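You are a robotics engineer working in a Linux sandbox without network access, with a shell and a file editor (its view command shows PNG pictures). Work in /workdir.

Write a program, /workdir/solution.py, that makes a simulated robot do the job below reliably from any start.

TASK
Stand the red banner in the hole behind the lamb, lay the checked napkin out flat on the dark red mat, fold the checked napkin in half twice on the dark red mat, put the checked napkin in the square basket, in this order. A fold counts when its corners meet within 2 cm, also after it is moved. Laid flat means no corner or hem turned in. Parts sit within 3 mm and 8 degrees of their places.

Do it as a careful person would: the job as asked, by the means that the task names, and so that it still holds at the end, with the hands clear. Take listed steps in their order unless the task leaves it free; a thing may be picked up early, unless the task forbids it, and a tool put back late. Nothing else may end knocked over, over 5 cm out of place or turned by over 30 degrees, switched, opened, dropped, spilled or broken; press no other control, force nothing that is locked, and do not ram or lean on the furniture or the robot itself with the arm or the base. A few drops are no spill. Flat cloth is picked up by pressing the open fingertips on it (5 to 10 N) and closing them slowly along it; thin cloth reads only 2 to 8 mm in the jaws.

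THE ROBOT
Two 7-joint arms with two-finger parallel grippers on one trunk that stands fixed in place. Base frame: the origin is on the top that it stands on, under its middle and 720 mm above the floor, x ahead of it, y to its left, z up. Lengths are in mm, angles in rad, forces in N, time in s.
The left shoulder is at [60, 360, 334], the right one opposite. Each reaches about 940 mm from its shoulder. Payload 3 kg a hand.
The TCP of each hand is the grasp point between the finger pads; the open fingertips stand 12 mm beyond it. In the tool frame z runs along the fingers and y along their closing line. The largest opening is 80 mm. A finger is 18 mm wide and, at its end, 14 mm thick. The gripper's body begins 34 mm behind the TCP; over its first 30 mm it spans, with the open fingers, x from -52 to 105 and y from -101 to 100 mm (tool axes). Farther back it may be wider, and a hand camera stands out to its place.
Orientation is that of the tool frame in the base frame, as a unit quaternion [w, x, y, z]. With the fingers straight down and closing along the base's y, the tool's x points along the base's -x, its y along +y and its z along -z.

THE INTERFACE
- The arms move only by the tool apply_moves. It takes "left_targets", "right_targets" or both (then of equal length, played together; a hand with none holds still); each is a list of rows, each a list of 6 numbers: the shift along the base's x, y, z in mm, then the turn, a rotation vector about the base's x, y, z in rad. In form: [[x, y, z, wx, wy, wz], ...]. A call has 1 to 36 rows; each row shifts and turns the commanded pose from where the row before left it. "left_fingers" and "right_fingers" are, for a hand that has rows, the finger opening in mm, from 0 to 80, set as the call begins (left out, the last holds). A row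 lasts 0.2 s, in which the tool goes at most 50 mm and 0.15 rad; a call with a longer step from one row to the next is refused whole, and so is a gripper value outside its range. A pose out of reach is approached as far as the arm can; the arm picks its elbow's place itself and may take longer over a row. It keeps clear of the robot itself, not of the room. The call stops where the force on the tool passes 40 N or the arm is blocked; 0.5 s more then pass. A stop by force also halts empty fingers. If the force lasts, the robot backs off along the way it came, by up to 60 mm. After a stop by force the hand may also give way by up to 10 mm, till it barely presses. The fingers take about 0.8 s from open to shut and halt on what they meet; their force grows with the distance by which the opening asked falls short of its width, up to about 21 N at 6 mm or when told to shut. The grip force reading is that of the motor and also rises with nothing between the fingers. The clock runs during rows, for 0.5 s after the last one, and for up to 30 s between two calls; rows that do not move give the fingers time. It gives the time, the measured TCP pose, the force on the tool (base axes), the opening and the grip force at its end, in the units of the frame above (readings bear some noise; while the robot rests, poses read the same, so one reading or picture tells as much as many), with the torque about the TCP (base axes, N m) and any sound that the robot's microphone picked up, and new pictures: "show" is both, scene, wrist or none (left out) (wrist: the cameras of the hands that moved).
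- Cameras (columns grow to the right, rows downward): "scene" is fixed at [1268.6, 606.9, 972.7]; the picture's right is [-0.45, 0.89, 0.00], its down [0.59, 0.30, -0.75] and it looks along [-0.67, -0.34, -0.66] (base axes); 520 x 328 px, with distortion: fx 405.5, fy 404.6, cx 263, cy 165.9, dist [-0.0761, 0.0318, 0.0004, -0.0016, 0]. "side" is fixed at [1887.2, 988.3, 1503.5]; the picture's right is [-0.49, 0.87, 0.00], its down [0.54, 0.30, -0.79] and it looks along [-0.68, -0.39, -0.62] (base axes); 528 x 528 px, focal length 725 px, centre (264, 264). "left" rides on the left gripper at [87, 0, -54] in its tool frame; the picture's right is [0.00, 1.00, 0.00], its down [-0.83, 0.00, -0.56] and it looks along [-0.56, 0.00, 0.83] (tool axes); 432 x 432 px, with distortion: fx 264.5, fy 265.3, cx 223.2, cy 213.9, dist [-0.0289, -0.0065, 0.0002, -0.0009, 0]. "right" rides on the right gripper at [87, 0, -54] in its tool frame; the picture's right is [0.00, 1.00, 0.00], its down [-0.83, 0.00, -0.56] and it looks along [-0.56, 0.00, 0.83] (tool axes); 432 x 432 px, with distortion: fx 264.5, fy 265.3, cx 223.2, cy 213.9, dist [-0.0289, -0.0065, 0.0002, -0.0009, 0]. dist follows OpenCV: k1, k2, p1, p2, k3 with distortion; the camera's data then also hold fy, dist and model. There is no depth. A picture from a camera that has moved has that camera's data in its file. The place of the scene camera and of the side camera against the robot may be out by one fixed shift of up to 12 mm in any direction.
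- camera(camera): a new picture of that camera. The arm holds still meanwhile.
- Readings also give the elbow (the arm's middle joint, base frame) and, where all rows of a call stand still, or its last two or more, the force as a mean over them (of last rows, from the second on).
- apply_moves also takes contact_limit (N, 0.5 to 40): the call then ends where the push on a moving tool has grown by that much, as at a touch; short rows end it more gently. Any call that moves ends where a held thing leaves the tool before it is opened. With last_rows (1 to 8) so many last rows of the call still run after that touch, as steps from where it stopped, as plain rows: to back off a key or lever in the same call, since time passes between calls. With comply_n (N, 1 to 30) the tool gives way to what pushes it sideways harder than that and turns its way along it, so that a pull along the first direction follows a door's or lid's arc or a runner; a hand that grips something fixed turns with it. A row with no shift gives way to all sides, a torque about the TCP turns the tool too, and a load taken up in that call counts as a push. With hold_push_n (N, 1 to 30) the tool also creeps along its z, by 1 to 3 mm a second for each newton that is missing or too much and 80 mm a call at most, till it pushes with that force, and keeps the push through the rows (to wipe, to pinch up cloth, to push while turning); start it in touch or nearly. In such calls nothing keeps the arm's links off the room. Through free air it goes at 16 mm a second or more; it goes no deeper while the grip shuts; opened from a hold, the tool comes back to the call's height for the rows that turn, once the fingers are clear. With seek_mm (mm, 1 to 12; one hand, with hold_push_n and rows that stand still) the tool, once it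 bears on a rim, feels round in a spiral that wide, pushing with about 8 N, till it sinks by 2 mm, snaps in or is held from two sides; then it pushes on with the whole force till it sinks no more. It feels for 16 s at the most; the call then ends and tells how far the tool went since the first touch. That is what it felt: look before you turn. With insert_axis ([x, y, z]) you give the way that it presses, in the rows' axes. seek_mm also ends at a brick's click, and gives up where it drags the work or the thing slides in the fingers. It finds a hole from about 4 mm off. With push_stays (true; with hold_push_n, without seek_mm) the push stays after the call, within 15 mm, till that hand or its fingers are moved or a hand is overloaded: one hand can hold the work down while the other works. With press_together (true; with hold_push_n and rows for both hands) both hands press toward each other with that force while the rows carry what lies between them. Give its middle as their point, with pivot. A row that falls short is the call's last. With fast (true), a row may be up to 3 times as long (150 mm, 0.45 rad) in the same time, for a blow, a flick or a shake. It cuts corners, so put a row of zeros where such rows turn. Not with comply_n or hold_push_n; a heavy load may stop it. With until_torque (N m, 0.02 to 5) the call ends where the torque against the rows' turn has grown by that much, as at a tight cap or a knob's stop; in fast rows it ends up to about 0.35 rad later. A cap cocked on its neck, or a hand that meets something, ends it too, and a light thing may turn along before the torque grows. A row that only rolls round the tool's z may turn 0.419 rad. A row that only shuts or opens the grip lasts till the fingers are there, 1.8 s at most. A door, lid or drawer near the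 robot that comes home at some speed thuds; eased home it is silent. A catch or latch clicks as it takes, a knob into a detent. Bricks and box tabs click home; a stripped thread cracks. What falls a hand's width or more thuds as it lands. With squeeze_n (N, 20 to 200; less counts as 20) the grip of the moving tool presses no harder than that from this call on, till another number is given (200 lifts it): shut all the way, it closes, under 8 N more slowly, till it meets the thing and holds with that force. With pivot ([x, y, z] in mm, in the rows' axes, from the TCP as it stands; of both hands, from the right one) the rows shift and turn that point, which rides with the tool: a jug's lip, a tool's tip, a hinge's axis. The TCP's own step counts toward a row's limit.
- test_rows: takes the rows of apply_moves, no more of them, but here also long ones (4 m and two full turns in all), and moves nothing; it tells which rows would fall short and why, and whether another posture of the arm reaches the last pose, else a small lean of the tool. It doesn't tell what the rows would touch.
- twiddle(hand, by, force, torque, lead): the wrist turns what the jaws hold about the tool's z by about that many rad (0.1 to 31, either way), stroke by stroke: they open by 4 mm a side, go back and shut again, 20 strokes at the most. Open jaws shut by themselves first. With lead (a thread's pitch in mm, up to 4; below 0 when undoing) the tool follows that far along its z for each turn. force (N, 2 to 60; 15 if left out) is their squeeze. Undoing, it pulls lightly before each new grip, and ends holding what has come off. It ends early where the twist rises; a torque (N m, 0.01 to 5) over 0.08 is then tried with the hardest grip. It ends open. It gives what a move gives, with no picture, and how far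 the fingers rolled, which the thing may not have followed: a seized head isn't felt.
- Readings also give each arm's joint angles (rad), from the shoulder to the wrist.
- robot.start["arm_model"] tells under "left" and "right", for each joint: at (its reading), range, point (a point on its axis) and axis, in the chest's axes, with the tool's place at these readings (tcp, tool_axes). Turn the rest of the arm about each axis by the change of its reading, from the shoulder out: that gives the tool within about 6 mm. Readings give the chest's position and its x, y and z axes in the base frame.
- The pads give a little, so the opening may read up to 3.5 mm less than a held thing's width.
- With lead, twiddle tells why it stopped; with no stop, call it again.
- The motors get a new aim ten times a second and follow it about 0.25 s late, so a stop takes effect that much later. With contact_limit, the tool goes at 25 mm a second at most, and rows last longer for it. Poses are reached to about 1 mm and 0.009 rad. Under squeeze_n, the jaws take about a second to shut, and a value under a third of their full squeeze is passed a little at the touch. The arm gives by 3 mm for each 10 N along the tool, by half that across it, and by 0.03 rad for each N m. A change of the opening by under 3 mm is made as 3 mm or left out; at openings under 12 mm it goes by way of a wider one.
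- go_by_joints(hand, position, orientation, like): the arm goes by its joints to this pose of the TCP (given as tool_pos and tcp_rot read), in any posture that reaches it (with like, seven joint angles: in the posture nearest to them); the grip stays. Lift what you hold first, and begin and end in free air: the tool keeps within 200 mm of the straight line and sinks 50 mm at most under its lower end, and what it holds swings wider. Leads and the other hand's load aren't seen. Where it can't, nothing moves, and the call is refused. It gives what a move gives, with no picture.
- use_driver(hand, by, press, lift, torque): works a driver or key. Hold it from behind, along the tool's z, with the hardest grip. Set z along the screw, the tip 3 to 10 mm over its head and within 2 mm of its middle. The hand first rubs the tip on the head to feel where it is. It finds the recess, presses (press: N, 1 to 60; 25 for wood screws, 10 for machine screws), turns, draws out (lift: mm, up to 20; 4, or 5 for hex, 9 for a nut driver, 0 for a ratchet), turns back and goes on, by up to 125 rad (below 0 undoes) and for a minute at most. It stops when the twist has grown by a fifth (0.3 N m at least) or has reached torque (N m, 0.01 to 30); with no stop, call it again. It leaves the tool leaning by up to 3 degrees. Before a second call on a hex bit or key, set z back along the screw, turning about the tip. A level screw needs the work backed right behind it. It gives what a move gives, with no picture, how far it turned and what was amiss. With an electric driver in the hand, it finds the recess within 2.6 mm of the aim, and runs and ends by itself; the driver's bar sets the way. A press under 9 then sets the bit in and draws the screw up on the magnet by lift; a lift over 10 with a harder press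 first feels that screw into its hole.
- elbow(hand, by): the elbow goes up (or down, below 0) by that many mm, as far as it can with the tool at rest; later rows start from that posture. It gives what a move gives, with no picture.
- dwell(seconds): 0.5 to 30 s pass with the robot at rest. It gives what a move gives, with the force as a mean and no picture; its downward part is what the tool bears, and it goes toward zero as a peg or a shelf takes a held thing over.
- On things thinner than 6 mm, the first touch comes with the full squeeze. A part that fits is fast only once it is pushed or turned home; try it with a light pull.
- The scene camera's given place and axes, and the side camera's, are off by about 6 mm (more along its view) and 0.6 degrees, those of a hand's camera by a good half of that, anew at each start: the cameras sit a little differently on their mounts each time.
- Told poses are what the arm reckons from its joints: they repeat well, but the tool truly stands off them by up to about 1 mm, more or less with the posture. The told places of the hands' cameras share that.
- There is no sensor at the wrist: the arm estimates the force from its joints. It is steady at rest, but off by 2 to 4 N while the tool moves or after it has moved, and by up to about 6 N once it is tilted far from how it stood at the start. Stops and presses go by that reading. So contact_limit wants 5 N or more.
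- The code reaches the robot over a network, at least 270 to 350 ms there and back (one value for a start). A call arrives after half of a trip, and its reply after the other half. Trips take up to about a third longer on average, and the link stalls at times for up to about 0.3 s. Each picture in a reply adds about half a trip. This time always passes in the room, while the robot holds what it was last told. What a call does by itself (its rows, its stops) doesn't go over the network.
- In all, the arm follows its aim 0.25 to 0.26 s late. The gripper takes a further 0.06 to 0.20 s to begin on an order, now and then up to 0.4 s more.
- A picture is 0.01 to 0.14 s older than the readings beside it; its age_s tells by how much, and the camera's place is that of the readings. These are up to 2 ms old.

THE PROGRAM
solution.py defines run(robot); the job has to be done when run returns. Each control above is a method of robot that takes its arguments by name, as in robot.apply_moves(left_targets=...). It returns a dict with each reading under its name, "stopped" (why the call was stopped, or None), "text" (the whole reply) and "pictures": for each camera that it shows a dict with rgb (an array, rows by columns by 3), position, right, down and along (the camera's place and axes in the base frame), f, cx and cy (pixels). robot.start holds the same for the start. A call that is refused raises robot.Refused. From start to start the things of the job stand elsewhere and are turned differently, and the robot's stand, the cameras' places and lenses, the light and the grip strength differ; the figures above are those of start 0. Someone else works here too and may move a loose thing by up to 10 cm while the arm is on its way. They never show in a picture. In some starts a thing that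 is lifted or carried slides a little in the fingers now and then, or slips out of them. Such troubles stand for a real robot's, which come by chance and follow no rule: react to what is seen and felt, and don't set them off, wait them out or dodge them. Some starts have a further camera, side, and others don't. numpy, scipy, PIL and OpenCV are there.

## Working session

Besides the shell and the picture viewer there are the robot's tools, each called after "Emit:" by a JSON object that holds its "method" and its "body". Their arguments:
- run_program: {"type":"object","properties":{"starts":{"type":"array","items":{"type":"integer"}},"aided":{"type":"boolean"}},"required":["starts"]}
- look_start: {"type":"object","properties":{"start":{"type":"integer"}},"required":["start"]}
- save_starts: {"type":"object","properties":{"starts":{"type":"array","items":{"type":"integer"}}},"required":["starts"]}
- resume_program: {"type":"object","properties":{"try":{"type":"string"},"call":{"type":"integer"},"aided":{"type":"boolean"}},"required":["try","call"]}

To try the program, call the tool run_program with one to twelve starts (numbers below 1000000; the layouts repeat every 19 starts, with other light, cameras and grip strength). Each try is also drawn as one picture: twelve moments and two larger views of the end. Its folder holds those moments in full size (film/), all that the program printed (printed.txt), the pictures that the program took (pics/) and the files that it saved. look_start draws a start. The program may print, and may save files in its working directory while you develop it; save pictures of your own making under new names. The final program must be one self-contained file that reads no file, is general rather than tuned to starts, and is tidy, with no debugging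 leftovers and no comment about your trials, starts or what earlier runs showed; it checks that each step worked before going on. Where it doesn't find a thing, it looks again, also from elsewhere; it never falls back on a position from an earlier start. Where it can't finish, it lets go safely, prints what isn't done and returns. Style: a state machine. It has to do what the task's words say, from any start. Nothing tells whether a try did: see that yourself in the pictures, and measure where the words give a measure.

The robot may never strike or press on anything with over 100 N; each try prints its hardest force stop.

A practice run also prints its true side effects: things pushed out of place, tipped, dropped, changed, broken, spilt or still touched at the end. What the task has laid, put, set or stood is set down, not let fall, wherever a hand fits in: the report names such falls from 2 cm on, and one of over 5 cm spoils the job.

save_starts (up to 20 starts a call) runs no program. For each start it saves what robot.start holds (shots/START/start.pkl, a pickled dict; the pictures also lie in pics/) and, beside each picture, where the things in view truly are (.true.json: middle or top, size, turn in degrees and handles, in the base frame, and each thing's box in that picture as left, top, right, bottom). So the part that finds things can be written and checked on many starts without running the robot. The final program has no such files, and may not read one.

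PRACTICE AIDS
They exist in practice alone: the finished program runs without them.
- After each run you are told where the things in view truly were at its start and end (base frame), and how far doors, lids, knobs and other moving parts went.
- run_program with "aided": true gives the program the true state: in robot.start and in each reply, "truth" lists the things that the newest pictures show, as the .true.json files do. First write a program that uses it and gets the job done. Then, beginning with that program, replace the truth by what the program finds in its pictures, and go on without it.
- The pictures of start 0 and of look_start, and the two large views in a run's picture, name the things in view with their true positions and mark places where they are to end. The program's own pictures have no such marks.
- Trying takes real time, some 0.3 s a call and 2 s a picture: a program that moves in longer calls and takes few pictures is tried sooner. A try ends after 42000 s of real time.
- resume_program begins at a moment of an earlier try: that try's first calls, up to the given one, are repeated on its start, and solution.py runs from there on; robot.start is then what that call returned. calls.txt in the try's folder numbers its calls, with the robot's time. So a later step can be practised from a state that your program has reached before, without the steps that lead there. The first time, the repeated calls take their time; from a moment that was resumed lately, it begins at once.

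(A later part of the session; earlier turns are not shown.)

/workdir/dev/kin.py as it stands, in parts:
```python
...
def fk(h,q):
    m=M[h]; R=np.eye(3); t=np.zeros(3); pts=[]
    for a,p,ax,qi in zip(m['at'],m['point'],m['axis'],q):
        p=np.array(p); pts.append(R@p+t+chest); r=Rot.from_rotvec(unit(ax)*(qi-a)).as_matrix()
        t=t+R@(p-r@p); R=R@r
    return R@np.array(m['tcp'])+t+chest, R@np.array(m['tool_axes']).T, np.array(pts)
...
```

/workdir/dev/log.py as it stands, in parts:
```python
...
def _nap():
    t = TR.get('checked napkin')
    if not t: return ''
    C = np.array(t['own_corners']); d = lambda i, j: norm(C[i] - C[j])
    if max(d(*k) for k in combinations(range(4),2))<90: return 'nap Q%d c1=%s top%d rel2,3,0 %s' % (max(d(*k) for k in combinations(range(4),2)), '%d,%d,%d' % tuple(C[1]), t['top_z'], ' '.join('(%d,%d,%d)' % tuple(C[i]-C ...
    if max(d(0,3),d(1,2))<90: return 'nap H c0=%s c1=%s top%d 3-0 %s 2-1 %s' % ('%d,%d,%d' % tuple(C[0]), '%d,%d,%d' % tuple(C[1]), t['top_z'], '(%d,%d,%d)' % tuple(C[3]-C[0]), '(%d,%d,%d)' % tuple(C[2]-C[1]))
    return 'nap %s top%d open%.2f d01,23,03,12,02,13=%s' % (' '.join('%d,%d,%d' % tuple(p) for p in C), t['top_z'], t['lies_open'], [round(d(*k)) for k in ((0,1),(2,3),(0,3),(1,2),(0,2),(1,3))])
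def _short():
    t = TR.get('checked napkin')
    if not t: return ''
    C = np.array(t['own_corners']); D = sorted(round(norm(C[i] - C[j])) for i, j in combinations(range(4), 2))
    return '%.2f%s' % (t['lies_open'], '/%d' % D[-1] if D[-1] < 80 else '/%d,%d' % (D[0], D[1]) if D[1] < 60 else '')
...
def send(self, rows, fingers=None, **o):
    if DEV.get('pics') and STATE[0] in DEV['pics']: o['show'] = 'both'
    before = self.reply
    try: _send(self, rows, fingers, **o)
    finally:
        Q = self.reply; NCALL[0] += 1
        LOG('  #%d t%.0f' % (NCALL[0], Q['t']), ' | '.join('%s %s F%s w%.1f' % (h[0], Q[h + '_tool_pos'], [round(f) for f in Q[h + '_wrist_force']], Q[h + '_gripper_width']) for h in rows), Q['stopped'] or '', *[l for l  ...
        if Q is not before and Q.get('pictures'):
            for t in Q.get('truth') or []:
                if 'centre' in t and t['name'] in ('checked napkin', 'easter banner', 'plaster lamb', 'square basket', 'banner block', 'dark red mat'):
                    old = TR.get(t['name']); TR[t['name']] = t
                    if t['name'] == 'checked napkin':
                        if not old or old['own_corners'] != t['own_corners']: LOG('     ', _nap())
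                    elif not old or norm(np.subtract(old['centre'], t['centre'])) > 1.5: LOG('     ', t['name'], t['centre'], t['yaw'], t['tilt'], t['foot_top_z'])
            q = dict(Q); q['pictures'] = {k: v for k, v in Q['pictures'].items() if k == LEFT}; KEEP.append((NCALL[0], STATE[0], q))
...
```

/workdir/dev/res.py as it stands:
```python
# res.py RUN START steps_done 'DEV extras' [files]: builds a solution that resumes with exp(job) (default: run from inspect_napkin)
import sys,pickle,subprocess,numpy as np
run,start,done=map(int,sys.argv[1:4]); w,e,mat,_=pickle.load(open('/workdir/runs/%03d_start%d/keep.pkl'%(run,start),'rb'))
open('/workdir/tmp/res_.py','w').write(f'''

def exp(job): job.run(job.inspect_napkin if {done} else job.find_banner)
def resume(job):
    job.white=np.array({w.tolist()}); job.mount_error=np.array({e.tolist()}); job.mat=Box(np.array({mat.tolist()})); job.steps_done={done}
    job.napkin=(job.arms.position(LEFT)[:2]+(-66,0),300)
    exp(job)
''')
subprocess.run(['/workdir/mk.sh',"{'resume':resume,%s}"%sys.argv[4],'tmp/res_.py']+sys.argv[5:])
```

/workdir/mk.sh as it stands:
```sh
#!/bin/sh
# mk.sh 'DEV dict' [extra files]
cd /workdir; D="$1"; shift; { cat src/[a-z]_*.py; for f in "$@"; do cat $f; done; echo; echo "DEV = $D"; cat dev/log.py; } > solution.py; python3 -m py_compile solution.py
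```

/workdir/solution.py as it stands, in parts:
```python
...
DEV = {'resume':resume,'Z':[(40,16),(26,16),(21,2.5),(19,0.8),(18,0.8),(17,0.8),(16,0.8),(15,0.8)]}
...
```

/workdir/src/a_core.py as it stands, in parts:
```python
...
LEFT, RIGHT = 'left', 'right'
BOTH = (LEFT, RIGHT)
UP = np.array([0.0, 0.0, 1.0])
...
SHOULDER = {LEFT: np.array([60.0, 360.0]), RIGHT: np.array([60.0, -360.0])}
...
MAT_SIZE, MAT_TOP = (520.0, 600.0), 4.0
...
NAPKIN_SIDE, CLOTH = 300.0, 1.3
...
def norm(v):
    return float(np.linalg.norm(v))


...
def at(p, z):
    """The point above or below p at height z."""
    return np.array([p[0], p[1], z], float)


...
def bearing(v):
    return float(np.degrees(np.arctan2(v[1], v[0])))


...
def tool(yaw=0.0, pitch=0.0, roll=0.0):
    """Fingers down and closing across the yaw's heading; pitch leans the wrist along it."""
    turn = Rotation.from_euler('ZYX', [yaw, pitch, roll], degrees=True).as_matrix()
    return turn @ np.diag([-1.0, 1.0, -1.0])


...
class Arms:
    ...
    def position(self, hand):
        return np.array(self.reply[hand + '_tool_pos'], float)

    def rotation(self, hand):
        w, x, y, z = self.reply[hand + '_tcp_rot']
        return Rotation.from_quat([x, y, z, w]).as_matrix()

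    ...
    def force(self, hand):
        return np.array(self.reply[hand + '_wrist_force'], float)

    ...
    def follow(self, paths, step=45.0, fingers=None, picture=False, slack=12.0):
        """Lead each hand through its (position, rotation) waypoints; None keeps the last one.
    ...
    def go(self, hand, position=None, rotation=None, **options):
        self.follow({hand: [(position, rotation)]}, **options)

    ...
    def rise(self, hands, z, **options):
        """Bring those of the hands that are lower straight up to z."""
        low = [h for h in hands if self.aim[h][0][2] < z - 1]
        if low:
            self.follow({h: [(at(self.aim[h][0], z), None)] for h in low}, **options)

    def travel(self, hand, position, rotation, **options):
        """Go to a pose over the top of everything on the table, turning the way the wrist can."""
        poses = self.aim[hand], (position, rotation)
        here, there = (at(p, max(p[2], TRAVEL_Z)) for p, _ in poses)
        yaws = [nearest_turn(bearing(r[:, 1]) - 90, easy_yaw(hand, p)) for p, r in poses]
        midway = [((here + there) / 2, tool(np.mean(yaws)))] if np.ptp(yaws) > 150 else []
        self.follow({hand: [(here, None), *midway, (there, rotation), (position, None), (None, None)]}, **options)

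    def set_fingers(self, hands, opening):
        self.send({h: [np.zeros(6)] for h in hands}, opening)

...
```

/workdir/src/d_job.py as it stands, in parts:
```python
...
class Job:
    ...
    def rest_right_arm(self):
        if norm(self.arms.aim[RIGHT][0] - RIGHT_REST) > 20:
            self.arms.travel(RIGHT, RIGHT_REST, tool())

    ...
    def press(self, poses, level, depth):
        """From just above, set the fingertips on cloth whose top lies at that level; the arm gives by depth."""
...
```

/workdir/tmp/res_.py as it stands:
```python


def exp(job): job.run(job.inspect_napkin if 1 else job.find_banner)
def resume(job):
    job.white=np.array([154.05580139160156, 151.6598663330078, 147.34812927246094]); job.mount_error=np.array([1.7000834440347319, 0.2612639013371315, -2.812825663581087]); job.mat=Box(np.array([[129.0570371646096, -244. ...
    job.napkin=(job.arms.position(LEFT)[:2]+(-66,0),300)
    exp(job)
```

```bash
cd /workdir && sed -n 44,68p runs/045_start123/log.txt | cut -c1-230; sed -n 34,38p runs/045_start123/calls.txt | cut -c1-1500; ls runs/045_start123/film
```

```text
  #28 t81 l [677.4, 438.4, 49.9] F[1, 0, 0] w2.3 
  #29 t87 l [380.3, -35.5, 21.6] F[1, -1, 0] w2.3 
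  #30 t89 l [380.3, -35.6, 21.7] F[0, -1, 0] w30.4 
== inspect_napkin after call 30
  #31 t92 l [546.5, 97.3, 325.9] F[1, 1, 0] w79.9 
      nap 572,255,5 337,156,5 365,-76,5 595,-45,5 top41 open0.77 d01,23,03,12,02,13=[255, 232, 301, 234, 390, 327]
   seen share 0.752 box [261. 304.] sides [(303, 6, 91), (258, 31, 77), (238, 18, 77), (227, 10, 79)] corners [[594.0, -47.0], [571.0, 255.0], [333.0, 157.0], [369.0, -78.0]]
== spread_napkin after call 31
  #32 t96 l [540.4, 234.6, 199.6] F[0, 2, 0] w46.9 
  #33 t101 r [558.9, -38.0, 200.2] F[-1, -2, 0] w46.9 
  #34 t102 l [540.9, 235.1, 53.5] F[1, 0, 0] w46.9 | r [559.2, -38.6, 56.1] F[0, 0, 0] w46.9 
  #35 t104 l [540.9, 235.4, 54.0] F[1, 0, 0] w46.9 | r [559.0, -38.8, 54.9] F[0, 0, 0] w46.9 
  #36 t107 l [540.4, 233.5, 18.0] F[1, -1, 0] w46.9 | r [559.8, -39.2, 17.7] F[0, -1, 0] w46.9 stopped in row 11 (left hand): the force on the tool passed its limit at 155 N (the readings are from after the stop); the commanded po
  #37 t108 l [540.3, 233.6, 18.1] F[1, 0, -1] w50.2 | r [559.9, -39.2, 17.8] F[0, -1, 0] w49.8 
  #38 t110 l [539.8, 233.7, 200.3] F[1, 1, 1] w50.2 | r [559.6, -39.7, 199.8] F[0, -1, -1] w50.2 
== inspect_napkin after call 38
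  #39 t114 r [481.2, -480.0, 299.9] F[0, 0, -1] w50.2 
  #40 t118 l [525.0, 87.0, 281.8] F[0, 1, 0] w79.9 
      nap 541,338,5 453,228,5 491,-55,12 432,196,5 top37 open0.37 d01,23,03,12,02,13=[141, 258, 179, 286, 396, 38]
   seen share 0.339 box [130. 383.] sides [(386, 20, 45), (64, 5, 90), (360, 88, 160), (5, 1, 53)] corners [[495.0, -50.0], [541.0, 334.0], [481.0, 311.0], [490.0, -49.0]]
== spread_napkin after call 40
  #41 t122 l [511.5, 313.6, 199.7] F[0, -1, 0] w46.9 
  #42 t126 r [479.9, -10.9, 199.8] F[1, 0, -1] w46.9 
  #43 t128 l [511.3, 313.5, 54.9] F[1, 1, 0] w46.9 | r [479.3, -11.1, 54.9] F[-1, -1, 0] w46.9 
  #44 t129 l [511.3, 313.6, 54.7] F[1, 1, 0] w46.9 | r [479.2, -11.2, 55.2] F[-1, 0, 0] w46.9 
34 102.5 s apply_moves
35 103.7 s apply_moves
36 106.7 s apply_moves
37 108.1 s apply_moves
38 110.0 s apply_moves
00_0s.png
01_14s.png
02_32s.png
03_48s.png
04_67s.png
05_79s.png
06_101s.png
07_114s.png
08_139s.png
09_163s.png
10_199s.png
11_210s.png
```

```bash
cd /workdir && cat > dev/x13.py <<'EOF'

def exp(job):
    arms=job.arms; STATE[0]='x'; DEV['pics']=['x']
    for i in range(2):
        with suppress(Setback): arms.send({h:[[0]*6] for h in BOTH})
        print(_nap()[:75])
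EOF
python3 dev/res.py 45 123 1 "" dev/x13.py
```

```text
(no output)
```

Emit:
{"method": "resume_program", "body": {"try": "045_start123", "call": 36, "aided": true}}

```text
start 123: the program ran to its end; ended at 110 s after 2 calls; force stops 1, the hardest at 155 N; side effects: checked napkin is still touched; picture: runs/054_start123/film.png
truly, at the start (base frame, mm): plaster lamb middle [278.0, 445.0, 40.0], turned 171.0 degrees; easter banner middle [438.0, 410.0, 73.0], turned -93.0 degrees; checked napkin middle [599.0, 522.0, 11.0], its own corners [[504.0, 640.0, 1.0], [507.0, 424.0, 1.0], [690.0, 392.0, 1.0], [683.0, 627.0, 1.0]], 48% lying open; dark red mat top [394.0, 48.0, 4.0], turned -92.0 degrees; square basket top [361.0, 613.0, 5.0], turned -90.0 degrees; dark red mat middle [394.0, 48.0, 2.0], turned -92.0 degrees; dye bowl middle [290.0, 950.0, 80.0], turned 0.0 degrees; square basket middle [361.0, 613.0, 15.0], turned -90.0 degrees
truly, at the end (base frame, mm): plaster lamb middle [277.0, 444.0, 40.0], turned 171.0 degrees; easter banner middle [348.0, 446.0, 71.0], turned 18.0 degrees; checked napkin middle [449.0, 80.0, 9.0], its own corners [[572.0, 255.0, 5.0], [337.0, 156.0, 5.0], [365.0, -75.0, 5.0], [596.0, -46.0, 4.0]], 77% lying open; square basket top [361.0, 613.0, 5.0], turned -90.0 degrees; dark red mat middle [394.0, 48.0, 2.0], turned -92.0 degrees; banner block middle [440.0, 437.0, 12.0], turned -93.0 degrees; folded t-shirt middle [376.0, -382.0, 31.0], turned -89.0 degrees; folded t-shirt middle [387.0, -389.0, 10.0], turned -91.0 degrees; small t-shirt middle [369.0, -384.0, 52.0], its own corners (two of the hem, then the upper outer ends) [[479.0, -359.0, 55.0], [476.0, -434.0, 49.0], [397.0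, -451.0, 51.0], [400.0, -321.0, 52.0]], the middle of its top edge [480.0, -382.0, 51.0], 29% lying open; square basket middle [361.0, 613.0, 15.0], turned -90.0 degrees
nap 572,255,5 337,156,5 365,-75,5 596,-46,4 top40 open0.77 d01,23,03,12,02,
nap 572,255,5 337,156,5 365,-75,5 596,-46,4 top40 open0.77 d01,23,03,12,02,
t=109 real 9
```

```bash
cd /workdir && cat dev/sc.py dev/rp.py; cat > dev/x13.py <<'EOF'

def exp(job):
    arms=job.arms; STATE[0]='x'; DEV['pics']=['x']
    arms.set_fingers(BOTH,50)
    for z in (30,60,200):
        arms.rise(BOTH,z)
        print(_nap()[:75])
EOF
python3 dev/res.py 45 123 1 "" dev/x13.py
```

```text
# sc.py FOLDER n,n,n [cams]: whole pictures
from k import *
ims=[]
for cam in (sys.argv+['scene,right'])[3].split(','):
  for n in sys.argv[2].split(','):
    im=cv2.imread('/workdir/runs/%s/pics/%03d_%s.png'%(sys.argv[1],int(n),cam))
    if im is None: im=np.zeros((300,300,3),np.uint8)
    elif cam=='scene': x=int((sys.argv+[0,110])[4]) if len(sys.argv)>4 else 110; im=im[70:220,x:x+150]
    im=cv2.resize(np.clip(im*1.25,0,255).astype(np.uint8),(300,300),interpolation=cv2.INTER_CUBIC); cv2.putText(im,n,(3,14),0,0.5,(0,255,255),1); ims.append(im)
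sheet(ims,len(sys.argv[2].split(',')))
# rp.py FOLDER first step : crops of the fingers' neighbourhood
from k import *
fs=sorted(glob.glob('/workdir/runs/%s/pics/*_right.png'%sys.argv[1])); ims=[];ims2=[]
for f in fs[int(sys.argv[2])::int(sys.argv[3])]:
    n=int(f.split('/')[-1][:3])
    for g,L in ((f,ims),(f.replace('right','left'),ims2)):
        im=cv2.imread(g)
        if im is None: continue
        im=np.clip(im[215:425,140:300]*1.5,0,255).astype(np.uint8)
        if L is ims: im=im[:,::-1].copy()
        cv2.putText(im,str(n),(3,14),0,0.5,(0,255,255),1); L.append(im)
sheet(ims+ims2,len(ims),float((sys.argv+[1])[4]))
```

Emit:
{"method": "resume_program", "body": {"try": "045_start123", "call": 36, "aided": true}}

```text
start 123: the program ran to its end; ended at 114 s after 4 calls; force stops 1, the hardest at 155 N; side effects: checked napkin is still touched; picture: runs/055_start123/film.png
truly, at the start (base frame, mm): plaster lamb middle [278.0, 445.0, 40.0], turned 171.0 degrees; easter banner middle [438.0, 410.0, 73.0], turned -93.0 degrees; checked napkin middle [599.0, 522.0, 11.0], its own corners [[504.0, 640.0, 1.0], [507.0, 424.0, 1.0], [690.0, 392.0, 1.0], [683.0, 627.0, 1.0]], 48% lying open; dark red mat top [394.0, 48.0, 4.0], turned -92.0 degrees; square basket top [361.0, 613.0, 5.0], turned -90.0 degrees; dark red mat middle [394.0, 48.0, 2.0], turned -92.0 degrees; dye bowl middle [290.0, 950.0, 80.0], turned 0.0 degrees; square basket middle [361.0, 613.0, 15.0], turned -90.0 degrees
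truly, at the end (base frame, mm): plaster lamb middle [277.0, 444.0, 40.0], turned 171.0 degrees; easter banner middle [348.0, 446.0, 71.0], turned 18.0 degrees; checked napkin middle [495.0, 88.0, 98.0], its own corners [[504.0, 249.0, 128.0], [422.0, 231.0, 5.0], [441.0, -64.0, 12.0], [536.0, -51.0, 127.0]], 37% lying open; dark red mat top [394.0, 48.0, 4.0], turned -92.0 degrees; square basket top [361.0, 613.0, 5.0], turned -90.0 degrees; dark red mat middle [394.0, 48.0, 2.0], turned -92.0 degrees; banner block middle [440.0, 437.0, 12.0], turned -93.0 degrees; small t-shirt middle [369.0, -384.0, 52.0], its own corners (two of the hem, then the upper outer ends) [[479.0, -359.0, 55.0], [476.0, -434.0, 49.0], [397.0, -451.0, 51.0], [400.0, -321.0, 52.0]], the middle of its top edge [480.0, -382.0, 51.0], 29% lying open; folded t-shirt middle [376.0, -382.0, 31.0], turned -89.0 degrees; folded t-shirt middle [387.0, -389.0, 10.0], turned -91.0 degrees
nap 569,255,5 337,156,5 365,-75,5 592,-47,5 top40 open0.77 d01,23,03,12,02,
nap 553,254,5 337,156,5 365,-76,5 576,-48,5 top49 open0.70 d01,23,03,12,02,
nap 506,250,128 422,231,5 441,-64,12 534,-51,128 top189 open0.36 d01,23,03,
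t=113 real 25
```

```bash
cd /workdir && ls runs/055_start123/pics | tr '\n' ' '; python3 - <<'EOF'
from PIL import Image
import glob
fs=sorted(glob.glob('/workdir/runs/055_start123/pics/*left.png'))[-4:]
ims=[Image.open(f).convert('RGB') for f in fs]
ims+= [Image.open('/workdir/runs/045_start123/film/'+n).convert('RGB') for n in ('06_101s.png','07_114s.png')]
print([i.size for i in ims])
M=Image.new('RGB',(432*3,432*2))
for k,i in enumerate(ims): i.thumbnail((432,432)); M.paste(i,(432*(k%3),432*(k//3)))
M.save('/workdir/tmp/m.png')
EOF
```

```text
054_left.json 054_left.png 054_right.json 054_right.png 054_scene.json 054_scene.png 055_left.json 055_left.png 055_right.json 055_right.png 055_scene.json 055_scene.png 056_left.json 056_left.png 056_right.json 056_right.png 056_scene.json 056_scene.png 057_left.json 057_left.png 057_right.json 057_right.png 057_scene.json 057_scene.png [(432, 432), (432, 432), (432, 432), (432, 432), (640, 400), (640, 400)]
```

View /workdir/tmp/m.png

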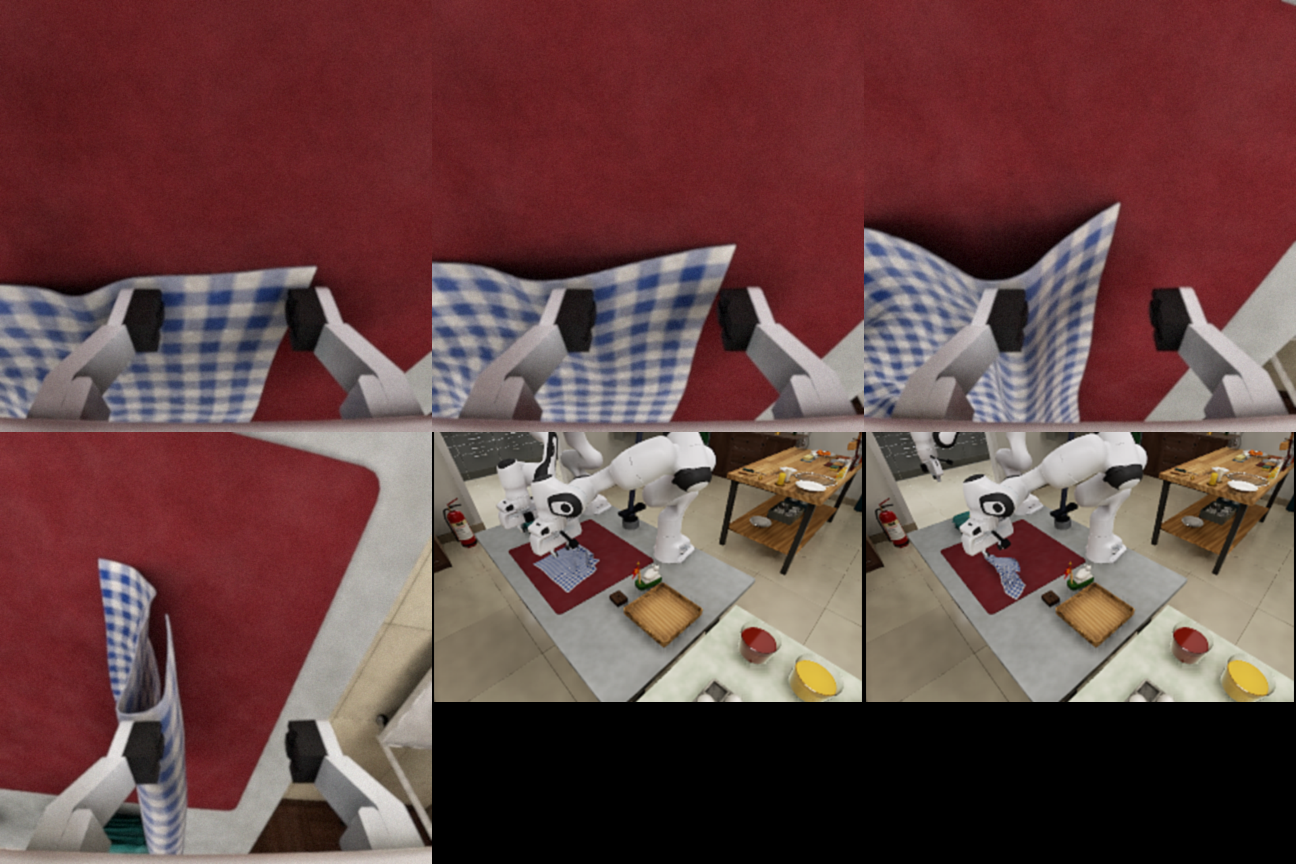

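```bash
cd /workdir && cat > dev/x10.py <<'EOF'

def exp(job):
    arms=job.arms; STATE[0]='x'
    def trial(h,p,yaw,o={}):
        o=dict(o); step=o.pop('step',0.8); depth=o.pop('depth',2.5); pitch=o.pop('pitch',0); w=o.pop('w',47)
        R=tool(yaw,pitch)
        touch=MAT_TOP+CLOTH+0.3-min(R[2]@(x,0,12) for x in (-9,9))
        if h==RIGHT and arms.aim[LEFT][0][1]<250: arms.travel(LEFT,np.array([560,300,300.]),tool())
        if h==LEFT: job.rest_right_arm()
        if arms.aim[h][0][2]>100: arms.travel(h,at(p,100),R)
        with suppress(Setback): arms.follow({h:[(at(p,40),R),(None,None),(at(p,touch+8),R),(at(p,touch+3),None)]},step=[30,1,16,2.5],fingers=w)
        n=int(np.ceil((3+depth)/step))
        try: arms.send({h:[[0,0,-(3+depth)/n,0,0,0]]*n+[[0]*6]*6},**o); r='ok'; arms.aim[h]=(arms.aim[h][0]-(3+depth)*UP,R)
        except Setback as e: r=str(e)[11:18]+str(e)[str(e).find('limit'):][:15]
        print(h[0],p,'r%d'%norm(p-SHOULDER[h]),yaw,pitch,r,"%.1f/%.0f"%(arms.position(h)[2],arms.force(h)[2]),*['%.2f'%q for q in arms.reply[h+'_joint angles'][4:6]])
        with suppress(Setback): arms.rise([h],40)
    for T in DEV['T']: trial(*T)
EOF
python3 dev/res.py 38 114 2 "'T':[(RIGHT,p,90,dict(depth=3.8)) for p in ((376,-235),(400,-250),(420,-250),(440,-260),(470,-260),(520,-260))]+[(RIGHT,(376,-183),y) for y in (90,135,180,45,0)]+[(RIGHT,(x,-170),90) for x in (330,350,400,420,440,460)]" dev/x10.py
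```

```text
(no output)
```

Emit:
{"method": "resume_program", "body": {"try": "038_start114", "call": 47, "aided": true}}

```text
start 114: the program ran to its end; ended at 266 s after 53 calls; force stops 7, the hardest at 91 N; side effects: none; picture: runs/056_start114/film.png
truly, at the start (base frame, mm): plaster lamb middle [226.0, 230.0, 40.0], turned 152.0 degrees; easter banner middle [435.0, 214.0, 73.0], turned -84.0 degrees; checked napkin middle [599.0, 322.0, 11.0], its own corners [[504.0, 440.0, 1.0], [507.0, 224.0, 1.0], [690.0, 192.0, 1.0], [683.0, 427.0, 1.0]], 48% lying open; dark red mat top [447.0, -151.0, 4.0], turned -90.0 degrees; square basket top [361.0, 413.0, 5.0], turned -90.0 degrees; banner block middle [432.0, 241.0, 12.0], turned -84.0 degrees; square basket middle [361.0, 413.0, 15.0], turned -90.0 degrees; white egg middle [546.0, 742.0, 71.0], turned 0.0 degrees; dark red mat middle [447.0, -151.0, 2.0], turned -90.0 degrees; dye bowl middle [290.0, 750.0, 80.0], turned 0.0 degrees; white egg middle [494.0, 794.0, 71.0], turned 0.0 degrees; boiled egg tray middle [520.0, 820.0, 50.0], turned 90.0 degrees
truly, at the end (base frame, mm): plaster lamb middle [226.0, 231.0, 40.0], turned 152.0 degrees; easter banner middle [287.0, 194.0, 71.0], turned -37.0 degrees; checked napkin middle [476.0, -48.0, 5.0], its own corners [[626.0, 111.0, 5.0], [329.0, 98.0, 5.0], [333.0, -199.0, 6.0], [626.0, -188.0, 5.0]], 100% lying open; dark red mat top [447.0, -151.0, 4.0], turned -90.0 degrees; square basket top [361.0, 413.0, 5.0], turned -90.0 degrees; dark red mat middle [447.0, -151.0, 2.0], turned -90.0 degrees; banner block middle [433.0, 241.0, 12.0], turned -85.0 degrees; square basket middle [361.0, 413.0, 15.0],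 turned -90.0 degrees; folded t-shirt middle [376.0, -582.0, 31.0], turned -89.0 degrees; small t-shirt middle [369.0, -584.0, 52.0], its own corners (two of the hem, then the upper outer ends) [[479.0, -559.0, 55.0], [476.0, -634.0, 49.0], [397.0, -651.0, 51.0], [400.0, -521.0, 52.0]], the middle of its top edge [480.0, -582.0, 51.0], 29% lying open; folded t-shirt middle [387.0, -589.0, 10.0], turned -91.0 degrees
r (376, -235) r339 90 0 ok 16.6/11 0.67 0.01
r (400, -250) r357 90 0 ok 16.5/10 0.62 0.05
r (420, -250) r376 90 0 row 13 limit at 40 N ( 16.5/0 0.57 0.09
r (440, -260) r392 90 0 ok 16.4/9 0.54 0.12
r (470, -260) r422 90 0 ok 16.6/10 0.53 0.18
r (520, -260) r470 90 0 ok 16.6/7 0.46 0.26
r (376, -183) r362 90 0 row 6 (limit at 59 N ( 18.6/0 0.55 0.06
r (376, -183) r362 135 0 row 7 (limit at 66 N ( 17.5/2 0.21 0.04
r (376, -183) r362 180 0 row 11 limit at 55 N ( 17.8/1 -0.14 0.02
r (376, -183) r362 45 0 row 8 (limit at 69 N ( 18.6/-0 0.74 0.09
r (376, -183) r362 0 0 ok 17.3/10 0.97 0.13
r (330, -170) r330 90 0 ok 17.3/8 0.50 -0.04
r (350, -170) r346 90 0 ok 17.2/12 0.47 -0.01
r (400, -170) r389 90 0 row 7 (limit at 91 N ( 18.3/0 0.46 0.10
r (420, -170) r407 90 0 row 7 (limit at 47 N ( 17.8/-1 0.43 0.14
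r (440, -170) r424 90 0 ok 17.7/8 0.40 0.17
r (460, -170) r442 90 0 ok 17.6/9 0.37 0.20
t=266 real 228
```

```bash
cd /workdir && cat > dev/x14.py <<'EOF'

def exp(job):
    arms=job.arms; STATE[0]='x'; rng=np.random.default_rng(1)
    P={h:(arms.position(h)[:2].copy(),tool(bearing(arms.rotation(h)[:,1])-90)) for h in BOTH}
    P[LEFT]=(np.array([540.4,234.0]),P[LEFT][1]); P[RIGHT]=(np.array([559.6,-39.2]),P[RIGHT][1])
    for i in range(DEV['n']):
        off=rng.uniform(-2,2,2)*(i>0)
        try: job.press({h:(P[h][0]+off,P[h][1]) for h in BOTH},MAT_TOP+CLOTH,DEV['d']); r=''
        except Setback as e: r=str(e)[11:24]+str(e)[str(e).find('limit'):][:15]
        print(r,*["%.0f"%(arms.force(h)[2]) for h in BOTH],end=';')
        with suppress(Setback): arms.rise(BOTH,55,picture=i%5==4)
        if i%5==4: print(_short())
EOF
python3 dev/res.py 45 123 1 "'n':40,'d':2.5" dev/x14.py
```

```text
(no output)
```

Emit:
{"method": "resume_program", "body": {"try": "045_start123", "call": 35, "aided": true}}

```text
start 123: the program ran to its end; ended at 324 s after 120 calls; force stops 2, the hardest at 150 N; side effects: none; picture: runs/057_start123/film.png
truly, at the start (base frame, mm): plaster lamb middle [278.0, 445.0, 40.0], turned 171.0 degrees; easter banner middle [438.0, 410.0, 73.0], turned -93.0 degrees; checked napkin middle [599.0, 522.0, 11.0], its own corners [[504.0, 640.0, 1.0], [507.0, 424.0, 1.0], [690.0, 392.0, 1.0], [683.0, 627.0, 1.0]], 48% lying open; dark red mat top [394.0, 48.0, 4.0], turned -92.0 degrees; square basket top [361.0, 613.0, 5.0], turned -90.0 degrees; dark red mat middle [394.0, 48.0, 2.0], turned -92.0 degrees; dye bowl middle [290.0, 950.0, 80.0], turned 0.0 degrees; square basket middle [361.0, 613.0, 15.0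], turned -90.0 degrees
truly, at the end (base frame, mm): plaster lamb middle [277.0, 444.0, 40.0], turned 171.0 degrees; easter banner middle [348.0, 446.0, 71.0], turned 18.0 degrees; checked napkin middle [451.0, 82.0, 9.0], its own corners [[573.0, 251.0, 5.0], [338.0, 156.0, 5.0], [367.0, -75.0, 5.0], [599.0, -36.0, 5.0]], 76% lying open; dark red mat top [395.0, 48.0, 4.0], turned -92.0 degrees; square basket top [361.0, 613.0, 5.0], turned -90.0 degrees; dark red mat middle [395.0, 48.0, 2.0], turned -92.0 degrees; banner block middle [440.0, 437.0, 12.0], turned -93.0 degrees; folded t-shirt middle [376.0, -382.0, 31.0], turned -89.0 degrees; small t-shirt middle [369.0, -384.0, 52.0], its own corners (two of the hem, then the upper outer ends) [[479.0, -359.0, 55.0], [476.0, -434.0, 49.0], [397.0, -451.0, 51.0], [400.0, -321.0, 52.0]], the middle of its top edge [480.0, -382.0, 51.0], 29% lying open; folded t-shirt middle [387.0, -389.0, 10.0], turned -91.0 degrees; square basket middle [361.0, 613.0, 15.0], turned -90.0 degrees
 8 4; 5 8; 5 4; 6 7; 6 5;0.77
 6 7; 6 5; 6 5; 9 6;row 11 (left limit at 118 N  5 2;0.75
 6 4; 9 5; 5 4; 5 6; 8 4;0.76
 8 6; 6 5; 7 5; 5 6; 6 4;0.77
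 7 4; 6 6; 6 4; 5 5; 5 4;0.76
 8 4; 5 4;row 11 (left limit at 150 N  6 1; 5 7; 5 6;0.76
 6 3; 5 8; 9 4; 8 4; 6 5;0.76
 5 4; 8 6; 4 4; 7 4; 8 6;0.76
t=323 real 462
```

```bash
cd /workdir && cat > dev/x15.py <<'EOF'

def exp(job):
    arms=job.arms; STATE[0]='x'; rng=np.random.default_rng(1); h=LEFT
    yaw=bearing(arms.rotation(h)[:,1])-90
    res={}
    for rep in range(DEV['n']):
      for k,V in enumerate(DEV['V']):
        p=np.array(V.get('p',(540.4,234.0)))+rng.uniform(-2,2,2); R=tool(yaw+V.get('dyaw',0),V.get('pitch',0),V.get('roll',0))
        touch=MAT_TOP+CLOTH+0.3-min(R[2]@(x,0,12) for x in (-9,9)); D=3+V.get('d',2.5); n=int(np.ceil(D/V.get('s',0.8)))
        cyc=[[0,0,-D/n,0,0,0]]*n+[[0]*6]*2+[[0,0,D,0,0,0]]; m=36//len(cyc)
        S=res.setdefault(k,[0,[]])
        try:
            arms.rise([h],touch+4); arms.go(h,at(p,touch+3),R)
            arms.send({h:cyc*m}); S[0]+=m
        except Setback as e:
            s=str(e); row=int(s.split()[3]) if 'row' in s else 0; S[0]+=(row-1)//len(cyc)+1; S[1].append('%s@%d'%(s[s.find('limit')+9:][:3],(row-1)%len(cyc)+1))
    with suppress(Setback): arms.rise([h],60,picture=True)
    for k,S in res.items(): print(DEV['V'][k],S[0],*S[1])
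    print(_short())
EOF
python3 dev/res.py 45 123 1 "'n':30,'V':[{},dict(pitch=-12),dict(p=(540,275),d=3.8)]" dev/x15.py
```

```text
(no output)
```

Emit:
{"method": "resume_program", "body": {"try": "045_start123", "call": 35, "aided": true}}

```text
start 123: the program ran to its end; ended at 845 s after 215 calls; force stops 11, the hardest at 214 N; side effects: none; picture: runs/058_start123/film.png
truly, at the start (base frame, mm): plaster lamb middle [278.0, 445.0, 40.0], turned 171.0 degrees; easter banner middle [438.0, 410.0, 73.0], turned -93.0 degrees; checked napkin middle [599.0, 522.0, 11.0], its own corners [[504.0, 640.0, 1.0], [507.0, 424.0, 1.0], [690.0, 392.0, 1.0], [683.0, 627.0, 1.0]], 48% lying open; dark red mat top [394.0, 48.0, 4.0], turned -92.0 degrees; square basket top [361.0, 613.0, 5.0], turned -90.0 degrees; dark red mat middle [394.0, 48.0, 2.0], turned -92.0 degrees; dye bowl middle [290.0, 950.0, 80.0], turned 0.0 degrees; square basket middle [361.0, 613.0, 15.0], turned -90.0 degrees
truly, at the end (base frame, mm): plaster lamb middle [277.0, 444.0, 40.0], turned 171.0 degrees; easter banner middle [348.0, 446.0, 71.0], turned 18.0 degrees; checked napkin middle [473.0, 119.0, 10.0], its own corners [[595.0, 230.0, 5.0], [357.0, 169.0, 5.0], [387.0, -38.0, 7.0], [628.0, 22.0, 5.0]], 65% lying open; dark red mat top [395.0, 47.0, 4.0], turned -92.0 degrees; square basket top [361.0, 613.0, 5.0], turned -90.0 degrees; dark red mat middle [395.0, 47.0, 2.0], turned -92.0 degrees; banner block middle [440.0, 437.0, 12.0], turned -93.0 degrees; square basket middle [361.0, 613.0, 15.0], turned -90.0 degrees; folded t-shirt middle [376.0, -382.0, 31.0], turned -89.0 degrees; small t-shirt middle [369.0, -384.0, 52.0], its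 own corners (two of the hem, then the upper outer ends) [[479.0, -359.0, 55.0], [476.0, -434.0, 49.0], [397.0, -451.0, 51.0], [400.0, -321.0, 52.0]], the middle of its top edge [480.0, -382.0, 51.0], 29% lying open; folded t-shirt middle [387.0, -389.0, 10.0], turned -91.0 degrees
{} 80 214@7 42 @8 40 @1 58 @1 40 @6
{'pitch': -12} 86 72 @7 40 @6
{'p': (540, 275), 'd': 3.8} 87 40 @4 43 @10 42 @11 40 @6
0.65
t=845 real 2076
```

```bash
cd /workdir && sed -i "s/arms.send({h:cyc\*m})/arms.send({h:cyc*m},**({'contact_limit':V['c']} if 'c' in V else {}),**V.get('o',{}))/; s/for k,V in enumerate(DEV\['V'\]):/for k,V in enumerate([DEV.get('B',{})|V for V in DEV['V']]):/; s/(s\[s.find('limit')+9:\]\[:3\],/(s[s.find('limit')+9:][:3] if 'limit' in s else '',/" dev/x15.py
python3 dev/res.py 45 123 1 "'n':3,'B':dict(p=(540,285),d=3.8,c=16),'V':[{},dict(c=25),dict(d=2.3),dict(s=0.3),dict(pitch=-20),dict(pitch=20),dict(p=(625,200)),dict(p=(440,285)),dict(dyaw=90)]" dev/x15.py
```

```text
(no output)
```

Emit:
{"method": "resume_program", "body": {"try": "045_start123", "call": 35, "aided": true}}

```text
start 123: the program ran to its end; ended at 355 s after 66 calls; force stops 1, the hardest at 40 N; side effects: none; picture: runs/059_start123/film.png
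truly, at the start (base frame, mm): plaster lamb middle [278.0, 445.0, 40.0], turned 171.0 degrees; easter banner middle [438.0, 410.0, 73.0], turned -93.0 degrees; checked napkin middle [599.0, 522.0, 11.0], its own corners [[504.0, 640.0, 1.0], [507.0, 424.0, 1.0], [690.0, 392.0, 1.0], [683.0, 627.0, 1.0]], 48% lying open; dark red mat top [394.0, 48.0, 4.0], turned -92.0 degrees; square basket top [361.0, 613.0, 5.0], turned -90.0 degrees; dark red mat middle [394.0, 48.0, 2.0], turned -92.0 degrees; dye bowl middle [290.0, 950.0, 80.0], turned 0.0 degrees; square basket middle [361.0, 613.0, 15.0], turned -90.0 degrees
truly, at the end (base frame, mm): plaster lamb middle [277.0, 444.0, 40.0], turned 171.0 degrees; easter banner middle [348.0, 446.0, 71.0], turned 18.0 degrees; checked napkin middle [449.0, 79.0, 9.0], its own corners [[574.0, 253.0, 5.0], [337.0, 156.0, 5.0], [365.0, -76.0, 5.0], [595.0, -45.0, 5.0]], 77% lying open; dark red mat top [394.0, 48.0, 4.0], turned -92.0 degrees; square basket top [361.0, 613.0, 5.0], turned -90.0 degrees; banner block middle [440.0, 437.0, 12.0], turned -93.0 degrees; dark red mat middle [394.0, 48.0, 2.0], turned -92.0 degrees; square basket middle [361.0, 613.0, 15.0], turned -90.0 degrees; folded t-shirt middle [376.0, -382.0, 31.0], turned -89.0 degrees; small t-shirt middle [369.0, -384.0, 52.0], its own corners (two of the hem, then the upper outer ends) [[479.0, -359.0, 55.0], [476.0, -434.0, 49.0], [397.0, -451.0, 51.0], [400.0, -321.0, 52.0]], the middle of its top edge [480.0, -382.0, 51.0], 29% lying open; folded t-shirt middle [387.0, -389.0, 10.0], turned -91.0 degrees
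{} 9
{'c': 25} 9
{'d': 2.3} 8 @9
{'s': 0.3} 3 @24 @21
{'pitch': -20} 9
{'pitch': 20} 6 @11 @11 @11
{'p': (625, 200)} 9
{'p': (440, 285)} 8 @10 @10 40 @5
{'dyaw': 90} 8 @11
0.77
t=355 real 259
```

```bash
cd /workdir && cat dev/kin.py | head -20; grep "joint angles\|elbow" runs/053_start123/log.txt; grep "joint angles\|tool_pos" runs/051_start114/log.txt | paste - - - - | awk '{print}' | sed 's/left_tool_pos: \[560[^]]*\]\tleft_joint angles: \[[^]]*\]//; s/right_tool_pos: \[4[78][0-9.]*, -4[^]]*\]\tright_joint angles: \[[^]]*\]//; s/_tool_pos//g; s/[a-z]*_joint angles//g'
```

```text
import pickle,json,glob,numpy as np
from scipy.optimize import least_squares
exec(open('/workdir/dev/b2.py').read())
d=pickle.load(open('/workdir/shots/0/start.pkl','rb')); M=d['arm_model']; chest=np.array(d['chest position'])
def fk(h,q):
    m=M[h]; R=np.eye(3); t=np.zeros(3); pts=[]
    for a,p,ax,qi in zip(m['at'],m['point'],m['axis'],q):
        p=np.array(p); pts.append(R@p+t+chest); r=Rot.from_rotvec(unit(ax)*(qi-a)).as_matrix()
        t=t+R@(p-r@p); R=R@r
    return R@np.array(m['tcp'])+t+chest, R@np.array(m['tool_axes']).T, np.array(pts)
def ik(h,p,Rr,q0=None,margin=0.05):
    lo,hi=np.array(M[h]['range']).T; lo=lo+margin; hi=hi-margin
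    q0=np.clip(M[h]['at'] if q0 is None else q0,lo+1e-3,hi-1e-3)
    def f(q):
        a,b,_=fk(h,q); return np.r_[a-p,300*Rot.from_matrix(b@Rr.T).as_rotvec(),0.05*(q-q0)]
    s=least_squares(f,q0,bounds=(lo,hi),max_nfev=80); return s.x,np.linalg.norm(s.fun[:6])
def truth(s):
    th={}
    for f in glob.glob(f'/workdir/shots/{s}/pics/*.true.json'):
        for t in json.load(open(f))['things']:
left_joint angles: [-0.965, 0.948, 1.129, 2.281, -1.288, 0.867, -0.337]
left_elbow: [279.1, 545.0, 490.0]
right_joint angles: [0.658, 0.581, -0.082, 2.039, 0.093, 0.525, -1.178]
right_elbow: [255.8, -217.1, 553.1]
	right: [376.3, -182.8, 18.9]	: [0.688, 0.333, -0.068, 2.763, 0.447, 0.051, -1.398]
left: [561.0, 299.9, 300.6]	: [-0.056, -0.093, 0.173, 2.262, 0.016, 0.974, 0.108]	right: [399.2, -160.1, 17.6]	: [0.74, 0.372, -0.117, 2.674, 0.405, 0.106, -1.346]
left: [561.0, 299.9, 300.4]	: [-0.056, -0.093, 0.173, 2.262, 0.016, 0.974, 0.108]	right: [370.6, -99.8, 17.9]	: [0.895, 0.384, -0.119, 2.641, 0.365, 0.129, -1.15]
	right: [470.5, -179.8, 17.8]	: [0.627, 0.442, -0.152, 2.51, 0.316, 0.204, -1.395]
	right: [580.7, -159.6, 17.8]	: [0.588, 0.614, -0.194, 2.142, 0.283, 0.407, -1.396]
left: [376.3, 74.9, 17.9]	: [0.483, 0.414, 0.166, 2.574, -0.412, 0.173, -0.531]	
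left: [375.1, -0.6, 17.7]	: [0.571, 0.492, 0.216, 2.407, -0.387, 0.274, -0.438]	
left: [470.5, -0.1, 17.7]	: [0.449, 0.602, 0.236, 2.18, -0.353, 0.396, -0.604]	
left: [580.4, 75.4, 18.0]	: [0.248, 0.686, 0.236, 2.005, -0.326, 0.483, -0.848]	
left: [337.4, -50.6, 18.0]	: [1.016, 0.499, -0.03, 2.368, 0.044, 0.271, 0.953]	
```

```bash
cd /workdir && cat > tmp/j.py <<'EOF'
exec(open('/workdir/dev/kin.py').read().split('def truth')[0])
def J(h,q):
    p,R,_=fk(h,q); c=[]
    for i in range(7):
        d=np.array(q,float); d[i]+=1e-5; p2,R2,_=fk(h,d); c.append(np.r_[(p2-p)/1000,Rot.from_matrix(R2@R.T).as_rotvec()]/1e-5)
    return np.array(c).T,p
np.set_printoptions(precision=3,suppress=True,linewidth=200)
print(M['left']['range'])
for h,q,t in [('left',[-0.965, 0.948, 1.129, 2.281, -1.288, 0.867, -0.337],'5%'),('right',[0.658, 0.581, -0.082, 2.039, 0.093, 0.525, -1.178],'ok'),('right',[0.688, 0.333, -0.068, 2.763, 0.447, 0.051, -1.398],'bad'),('right',[0.74, 0.372, -0.117, 2.674, 0.405, 0.106, -1.346],'bad'),('right',[0.627, 0.442, -0.152, 2.51, 0.316, 0.204, -1.395],'ok'),('left',[0.483, 0.414, 0.166, 2.574, -0.412, 0.173, -0.531],'bad'),('left',[0.571, 0.492, 0.216, 2.407, -0.387, 0.274, -0.438],'ok'),('left',[1.016, 0.499, -0.03, 2.368, 0.044, 0.271, 0.953],'ok')]:
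    j,p=J(h,q); C=j@np.diag(1/np.array([4500,4500,3500,3500,2000,2000,2000.]))@j.T
    print(t,p.round(),'sv',np.linalg.svd(j)[1][-2:],'levers',j[2],'kz free %.1f stuck %.1f clamped %.1f'%(1e-3/C[2,2],1e-3*np.linalg.inv(C[:3,:3])[2,2],1e-3*np.linalg.inv(C)[2,2]))
EOF
python3 tmp/j.py
```

```text
[[-2.86234, 2.86234], [-1.72788, 1.72788], [-2.86234, 2.86234], [0.10472, 3.03687], [-2.86234, 2.86234], [-0.57596, 3.12414], [-3.64774, 2.07694]]
5% [541. 236.  54.] sv [0.234 0.192] levers [ 0.    -0.172  0.379 -0.161 -0.    -0.089 -0.   ] kz free 17.0 stuck 55.2 clamped 63.1
ok [558. -38.  55.] sv [0.313 0.197] levers [ 0.    -0.591 -0.028 -0.351  0.    -0.088 -0.   ] kz free 8.6 stuck 30.0 clamped 30.7
bad [ 376. -182.   19.] sv [0.232 0.097] levers [-0.    -0.357 -0.021 -0.18   0.    -0.088 -0.   ] kz free 24.0 stuck 79.3 clamped 244.0
bad [ 399. -160.   18.] sv [0.236 0.119] levers [-0.    -0.385 -0.03  -0.201  0.    -0.088  0.   ] kz free 20.6 stuck 70.1 clamped 164.0
ok [ 471. -180.   18.] sv [0.233 0.168] levers [-0.    -0.439 -0.041 -0.238  0.    -0.088  0.   ] kz free 15.8 stuck 56.0 clamped 86.2
bad [377.  75.  18.] sv [0.234 0.139] levers [ 0.    -0.413  0.042 -0.223  0.    -0.088 -0.   ] kz free 17.7 stuck 62.0 clamped 122.3
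ok [375.  -0.  18.] sv [0.226 0.179] levers [ 0.    -0.46   0.063 -0.256 -0.    -0.087 -0.   ] kz free 14.1 stuck 50.8 clamped 76.7
ok [337. -51.  18.] sv [0.253 0.225] levers [ 0.    -0.496 -0.009 -0.272  0.    -0.089  0.   ] kz free 12.5 stuck 45.5 clamped 47.7
```

```bash
cd /workdir && cat > dev/x14.py <<'EOF'

def exp(job):
    arms=job.arms; STATE[0]='x'; rng=np.random.default_rng(1)
    P={h:(arms.position(h)[:2].copy(),tool(bearing(arms.rotation(h)[:,1])-90)) for h in BOTH}
    P[LEFT]=(np.array([540.4,234.0]),P[LEFT][1]); P[RIGHT]=(np.array([559.6,-39.2]),P[RIGHT][1])
    if DEV.get('elbow'):
        arms.reply=arms.robot.elbow(hand=LEFT,by=DEV['elbow']); print(arms.reply['left_joint angles'],arms.reply['left_elbow'],arms.reply['t'],arms.reply['text'].split('\n')[-1])
    ev=[]; down=[16,2.5,2.5]+[0.786]*7+[0]*3
    for i in range(DEV['n']):
        off=rng.uniform(-2,2,2)
        try:
            arms.follow({h:[(at(P[h][0]+off,41.6),P[h][1])] for h in BOTH})
            arms.send({h:[[0,0,-d,0,0,0] for d in (down+[-sum(down),0])*2] for h in BOTH})
        except Setback as e:
            ev.append(str(i)+str(e)[14:21]+str(e)[str(e).find('limit')+8:][:4])
            with suppress(Setback): arms.rise(BOTH,55,picture=True)
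            ev.append(_short())
            if len(ev)>=8: break
    print(i,ev)
EOF
python3 dev/res.py 45 123 1 "'n':60,'elbow':200" dev/x14.py
```

```text
(no output)
```

Emit:
{"method": "resume_program", "body": {"try": "045_start123", "call": 35, "aided": true}}

```text
start 123: the program ran to its end; ended at 570 s after 122 calls; force stops 1, the hardest at 55 N; side effects: none; picture: runs/060_start123/film.png
truly, at the start (base frame, mm): plaster lamb middle [278.0, 445.0, 40.0], turned 171.0 degrees; easter banner middle [438.0, 410.0, 73.0], turned -93.0 degrees; checked napkin middle [599.0, 522.0, 11.0], its own corners [[504.0, 640.0, 1.0], [507.0, 424.0, 1.0], [690.0, 392.0, 1.0], [683.0, 627.0, 1.0]], 48% lying open; dark red mat top [394.0, 48.0, 4.0], turned -92.0 degrees; square basket top [361.0, 613.0, 5.0], turned -90.0 degrees; dark red mat middle [394.0, 48.0, 2.0], turned -92.0 degrees; dye bowl middle [290.0, 950.0, 80.0], turned 0.0 degrees; square basket middle [361.0, 613.0, 15.0], turned -90.0 degrees
truly, at the end (base frame, mm): plaster lamb middle [277.0, 444.0, 40.0], turned 171.0 degrees; easter banner middle [348.0, 446.0, 71.0], turned 18.0 degrees; checked napkin middle [464.0, 79.0, 9.0], its own corners [[589.0, 253.0, 5.0], [350.0, 157.0, 5.0], [377.0, -76.0, 5.0], [614.0, -43.0, 5.0]], 79% lying open; dark red mat top [395.0, 48.0, 4.0], turned -92.0 degrees; square basket top [361.0, 613.0, 5.0], turned -90.0 degrees; dark red mat middle [395.0, 48.0, 2.0], turned -92.0 degrees; banner block middle [440.0, 437.0, 12.0], turned -93.0 degrees; folded t-shirt middle [376.0, -382.0, 31.0], turned -89.0 degrees; folded t-shirt middle [387.0, -389.0, 10.0], turned -91.0 degrees; small t-shirt middle [369.0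, -384.0, 52.0], its own corners (two of the hem, then the upper outer ends) [[479.0, -359.0, 55.0], [476.0, -434.0, 49.0], [397.0, -451.0, 51.0], [400.0, -321.0, 52.0]], the middle of its top edge [480.0, -382.0, 51.0], 29% lying open; square basket middle [361.0, 613.0, 15.0], turned -90.0 degrees
[-0.265, 0.454, 0.45, 2.37, -0.504, 0.398, -0.794] [267.1, 379.2, 585.0] 105.7 chest axes: [[1.0, 0.0, 0.0], [0.0, 1.0, 0.0], [0.0, 0.0, 1.0]]
59 ['41 3 (lef 55 ', '0.78']
t=570 real 1076
```

```bash
cd /workdir && python3 dev/res.py 45 123 1 "'n':50" dev/x14.py
```

```text
(no output)
```

Emit:
{"method": "resume_program", "body": {"try": "045_start123", "call": 35, "aided": true}}

```text
start 123: the program ran to its end; ended at 494 s after 102 calls; force stops 2, the hardest at 70 N; side effects: none; picture: runs/061_start123/film.png
truly, at the start (base frame, mm): plaster lamb middle [278.0, 445.0, 40.0], turned 171.0 degrees; easter banner middle [438.0, 410.0, 73.0], turned -93.0 degrees; checked napkin middle [599.0, 522.0, 11.0], its own corners [[504.0, 640.0, 1.0], [507.0, 424.0, 1.0], [690.0, 392.0, 1.0], [683.0, 627.0, 1.0]], 48% lying open; dark red mat top [394.0, 48.0, 4.0], turned -92.0 degrees; square basket top [361.0, 613.0, 5.0], turned -90.0 degrees; dark red mat middle [394.0, 48.0, 2.0], turned -92.0 degrees; dye bowl middle [290.0, 950.0, 80.0], turned 0.0 degrees; square basket middle [361.0, 613.0, 15.0], turned -90.0 degrees
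truly, at the end (base frame, mm): plaster lamb middle [277.0, 444.0, 40.0], turned 171.0 degrees; easter banner middle [348.0, 446.0, 71.0], turned 18.0 degrees; checked napkin middle [460.0, 78.0, 9.0], its own corners [[587.0, 250.0, 5.0], [347.0, 156.0, 5.0], [374.0, -77.0, 5.0], [609.0, -45.0, 5.0]], 78% lying open; dark red mat top [395.0, 48.0, 4.0], turned -92.0 degrees; square basket top [361.0, 613.0, 5.0], turned -90.0 degrees; dark red mat middle [395.0, 48.0, 2.0], turned -92.0 degrees; banner block middle [440.0, 437.0, 12.0], turned -93.0 degrees; folded t-shirt middle [376.0, -382.0, 31.0], turned -89.0 degrees; folded t-shirt middle [387.0, -389.0, 10.0], turned -91.0 degrees; small t-shirt middle [369.0, -384.0, 52.0], its own corners (two of the hem, then the upper outer ends) [[479.0, -359.0, 55.0], [476.0, -434.0, 49.0], [397.0, -451.0, 51.0], [400.0, -321.0, 52.0]], the middle of its top edge [480.0, -382.0, 51.0], 29% lying open; square basket middle [361.0, 613.0, 15.0], turned -90.0 degrees
49 ['39 18 (le 42 ', '0.77', '42 24 (le 70 ', '0.78']
t=493 real 955
```

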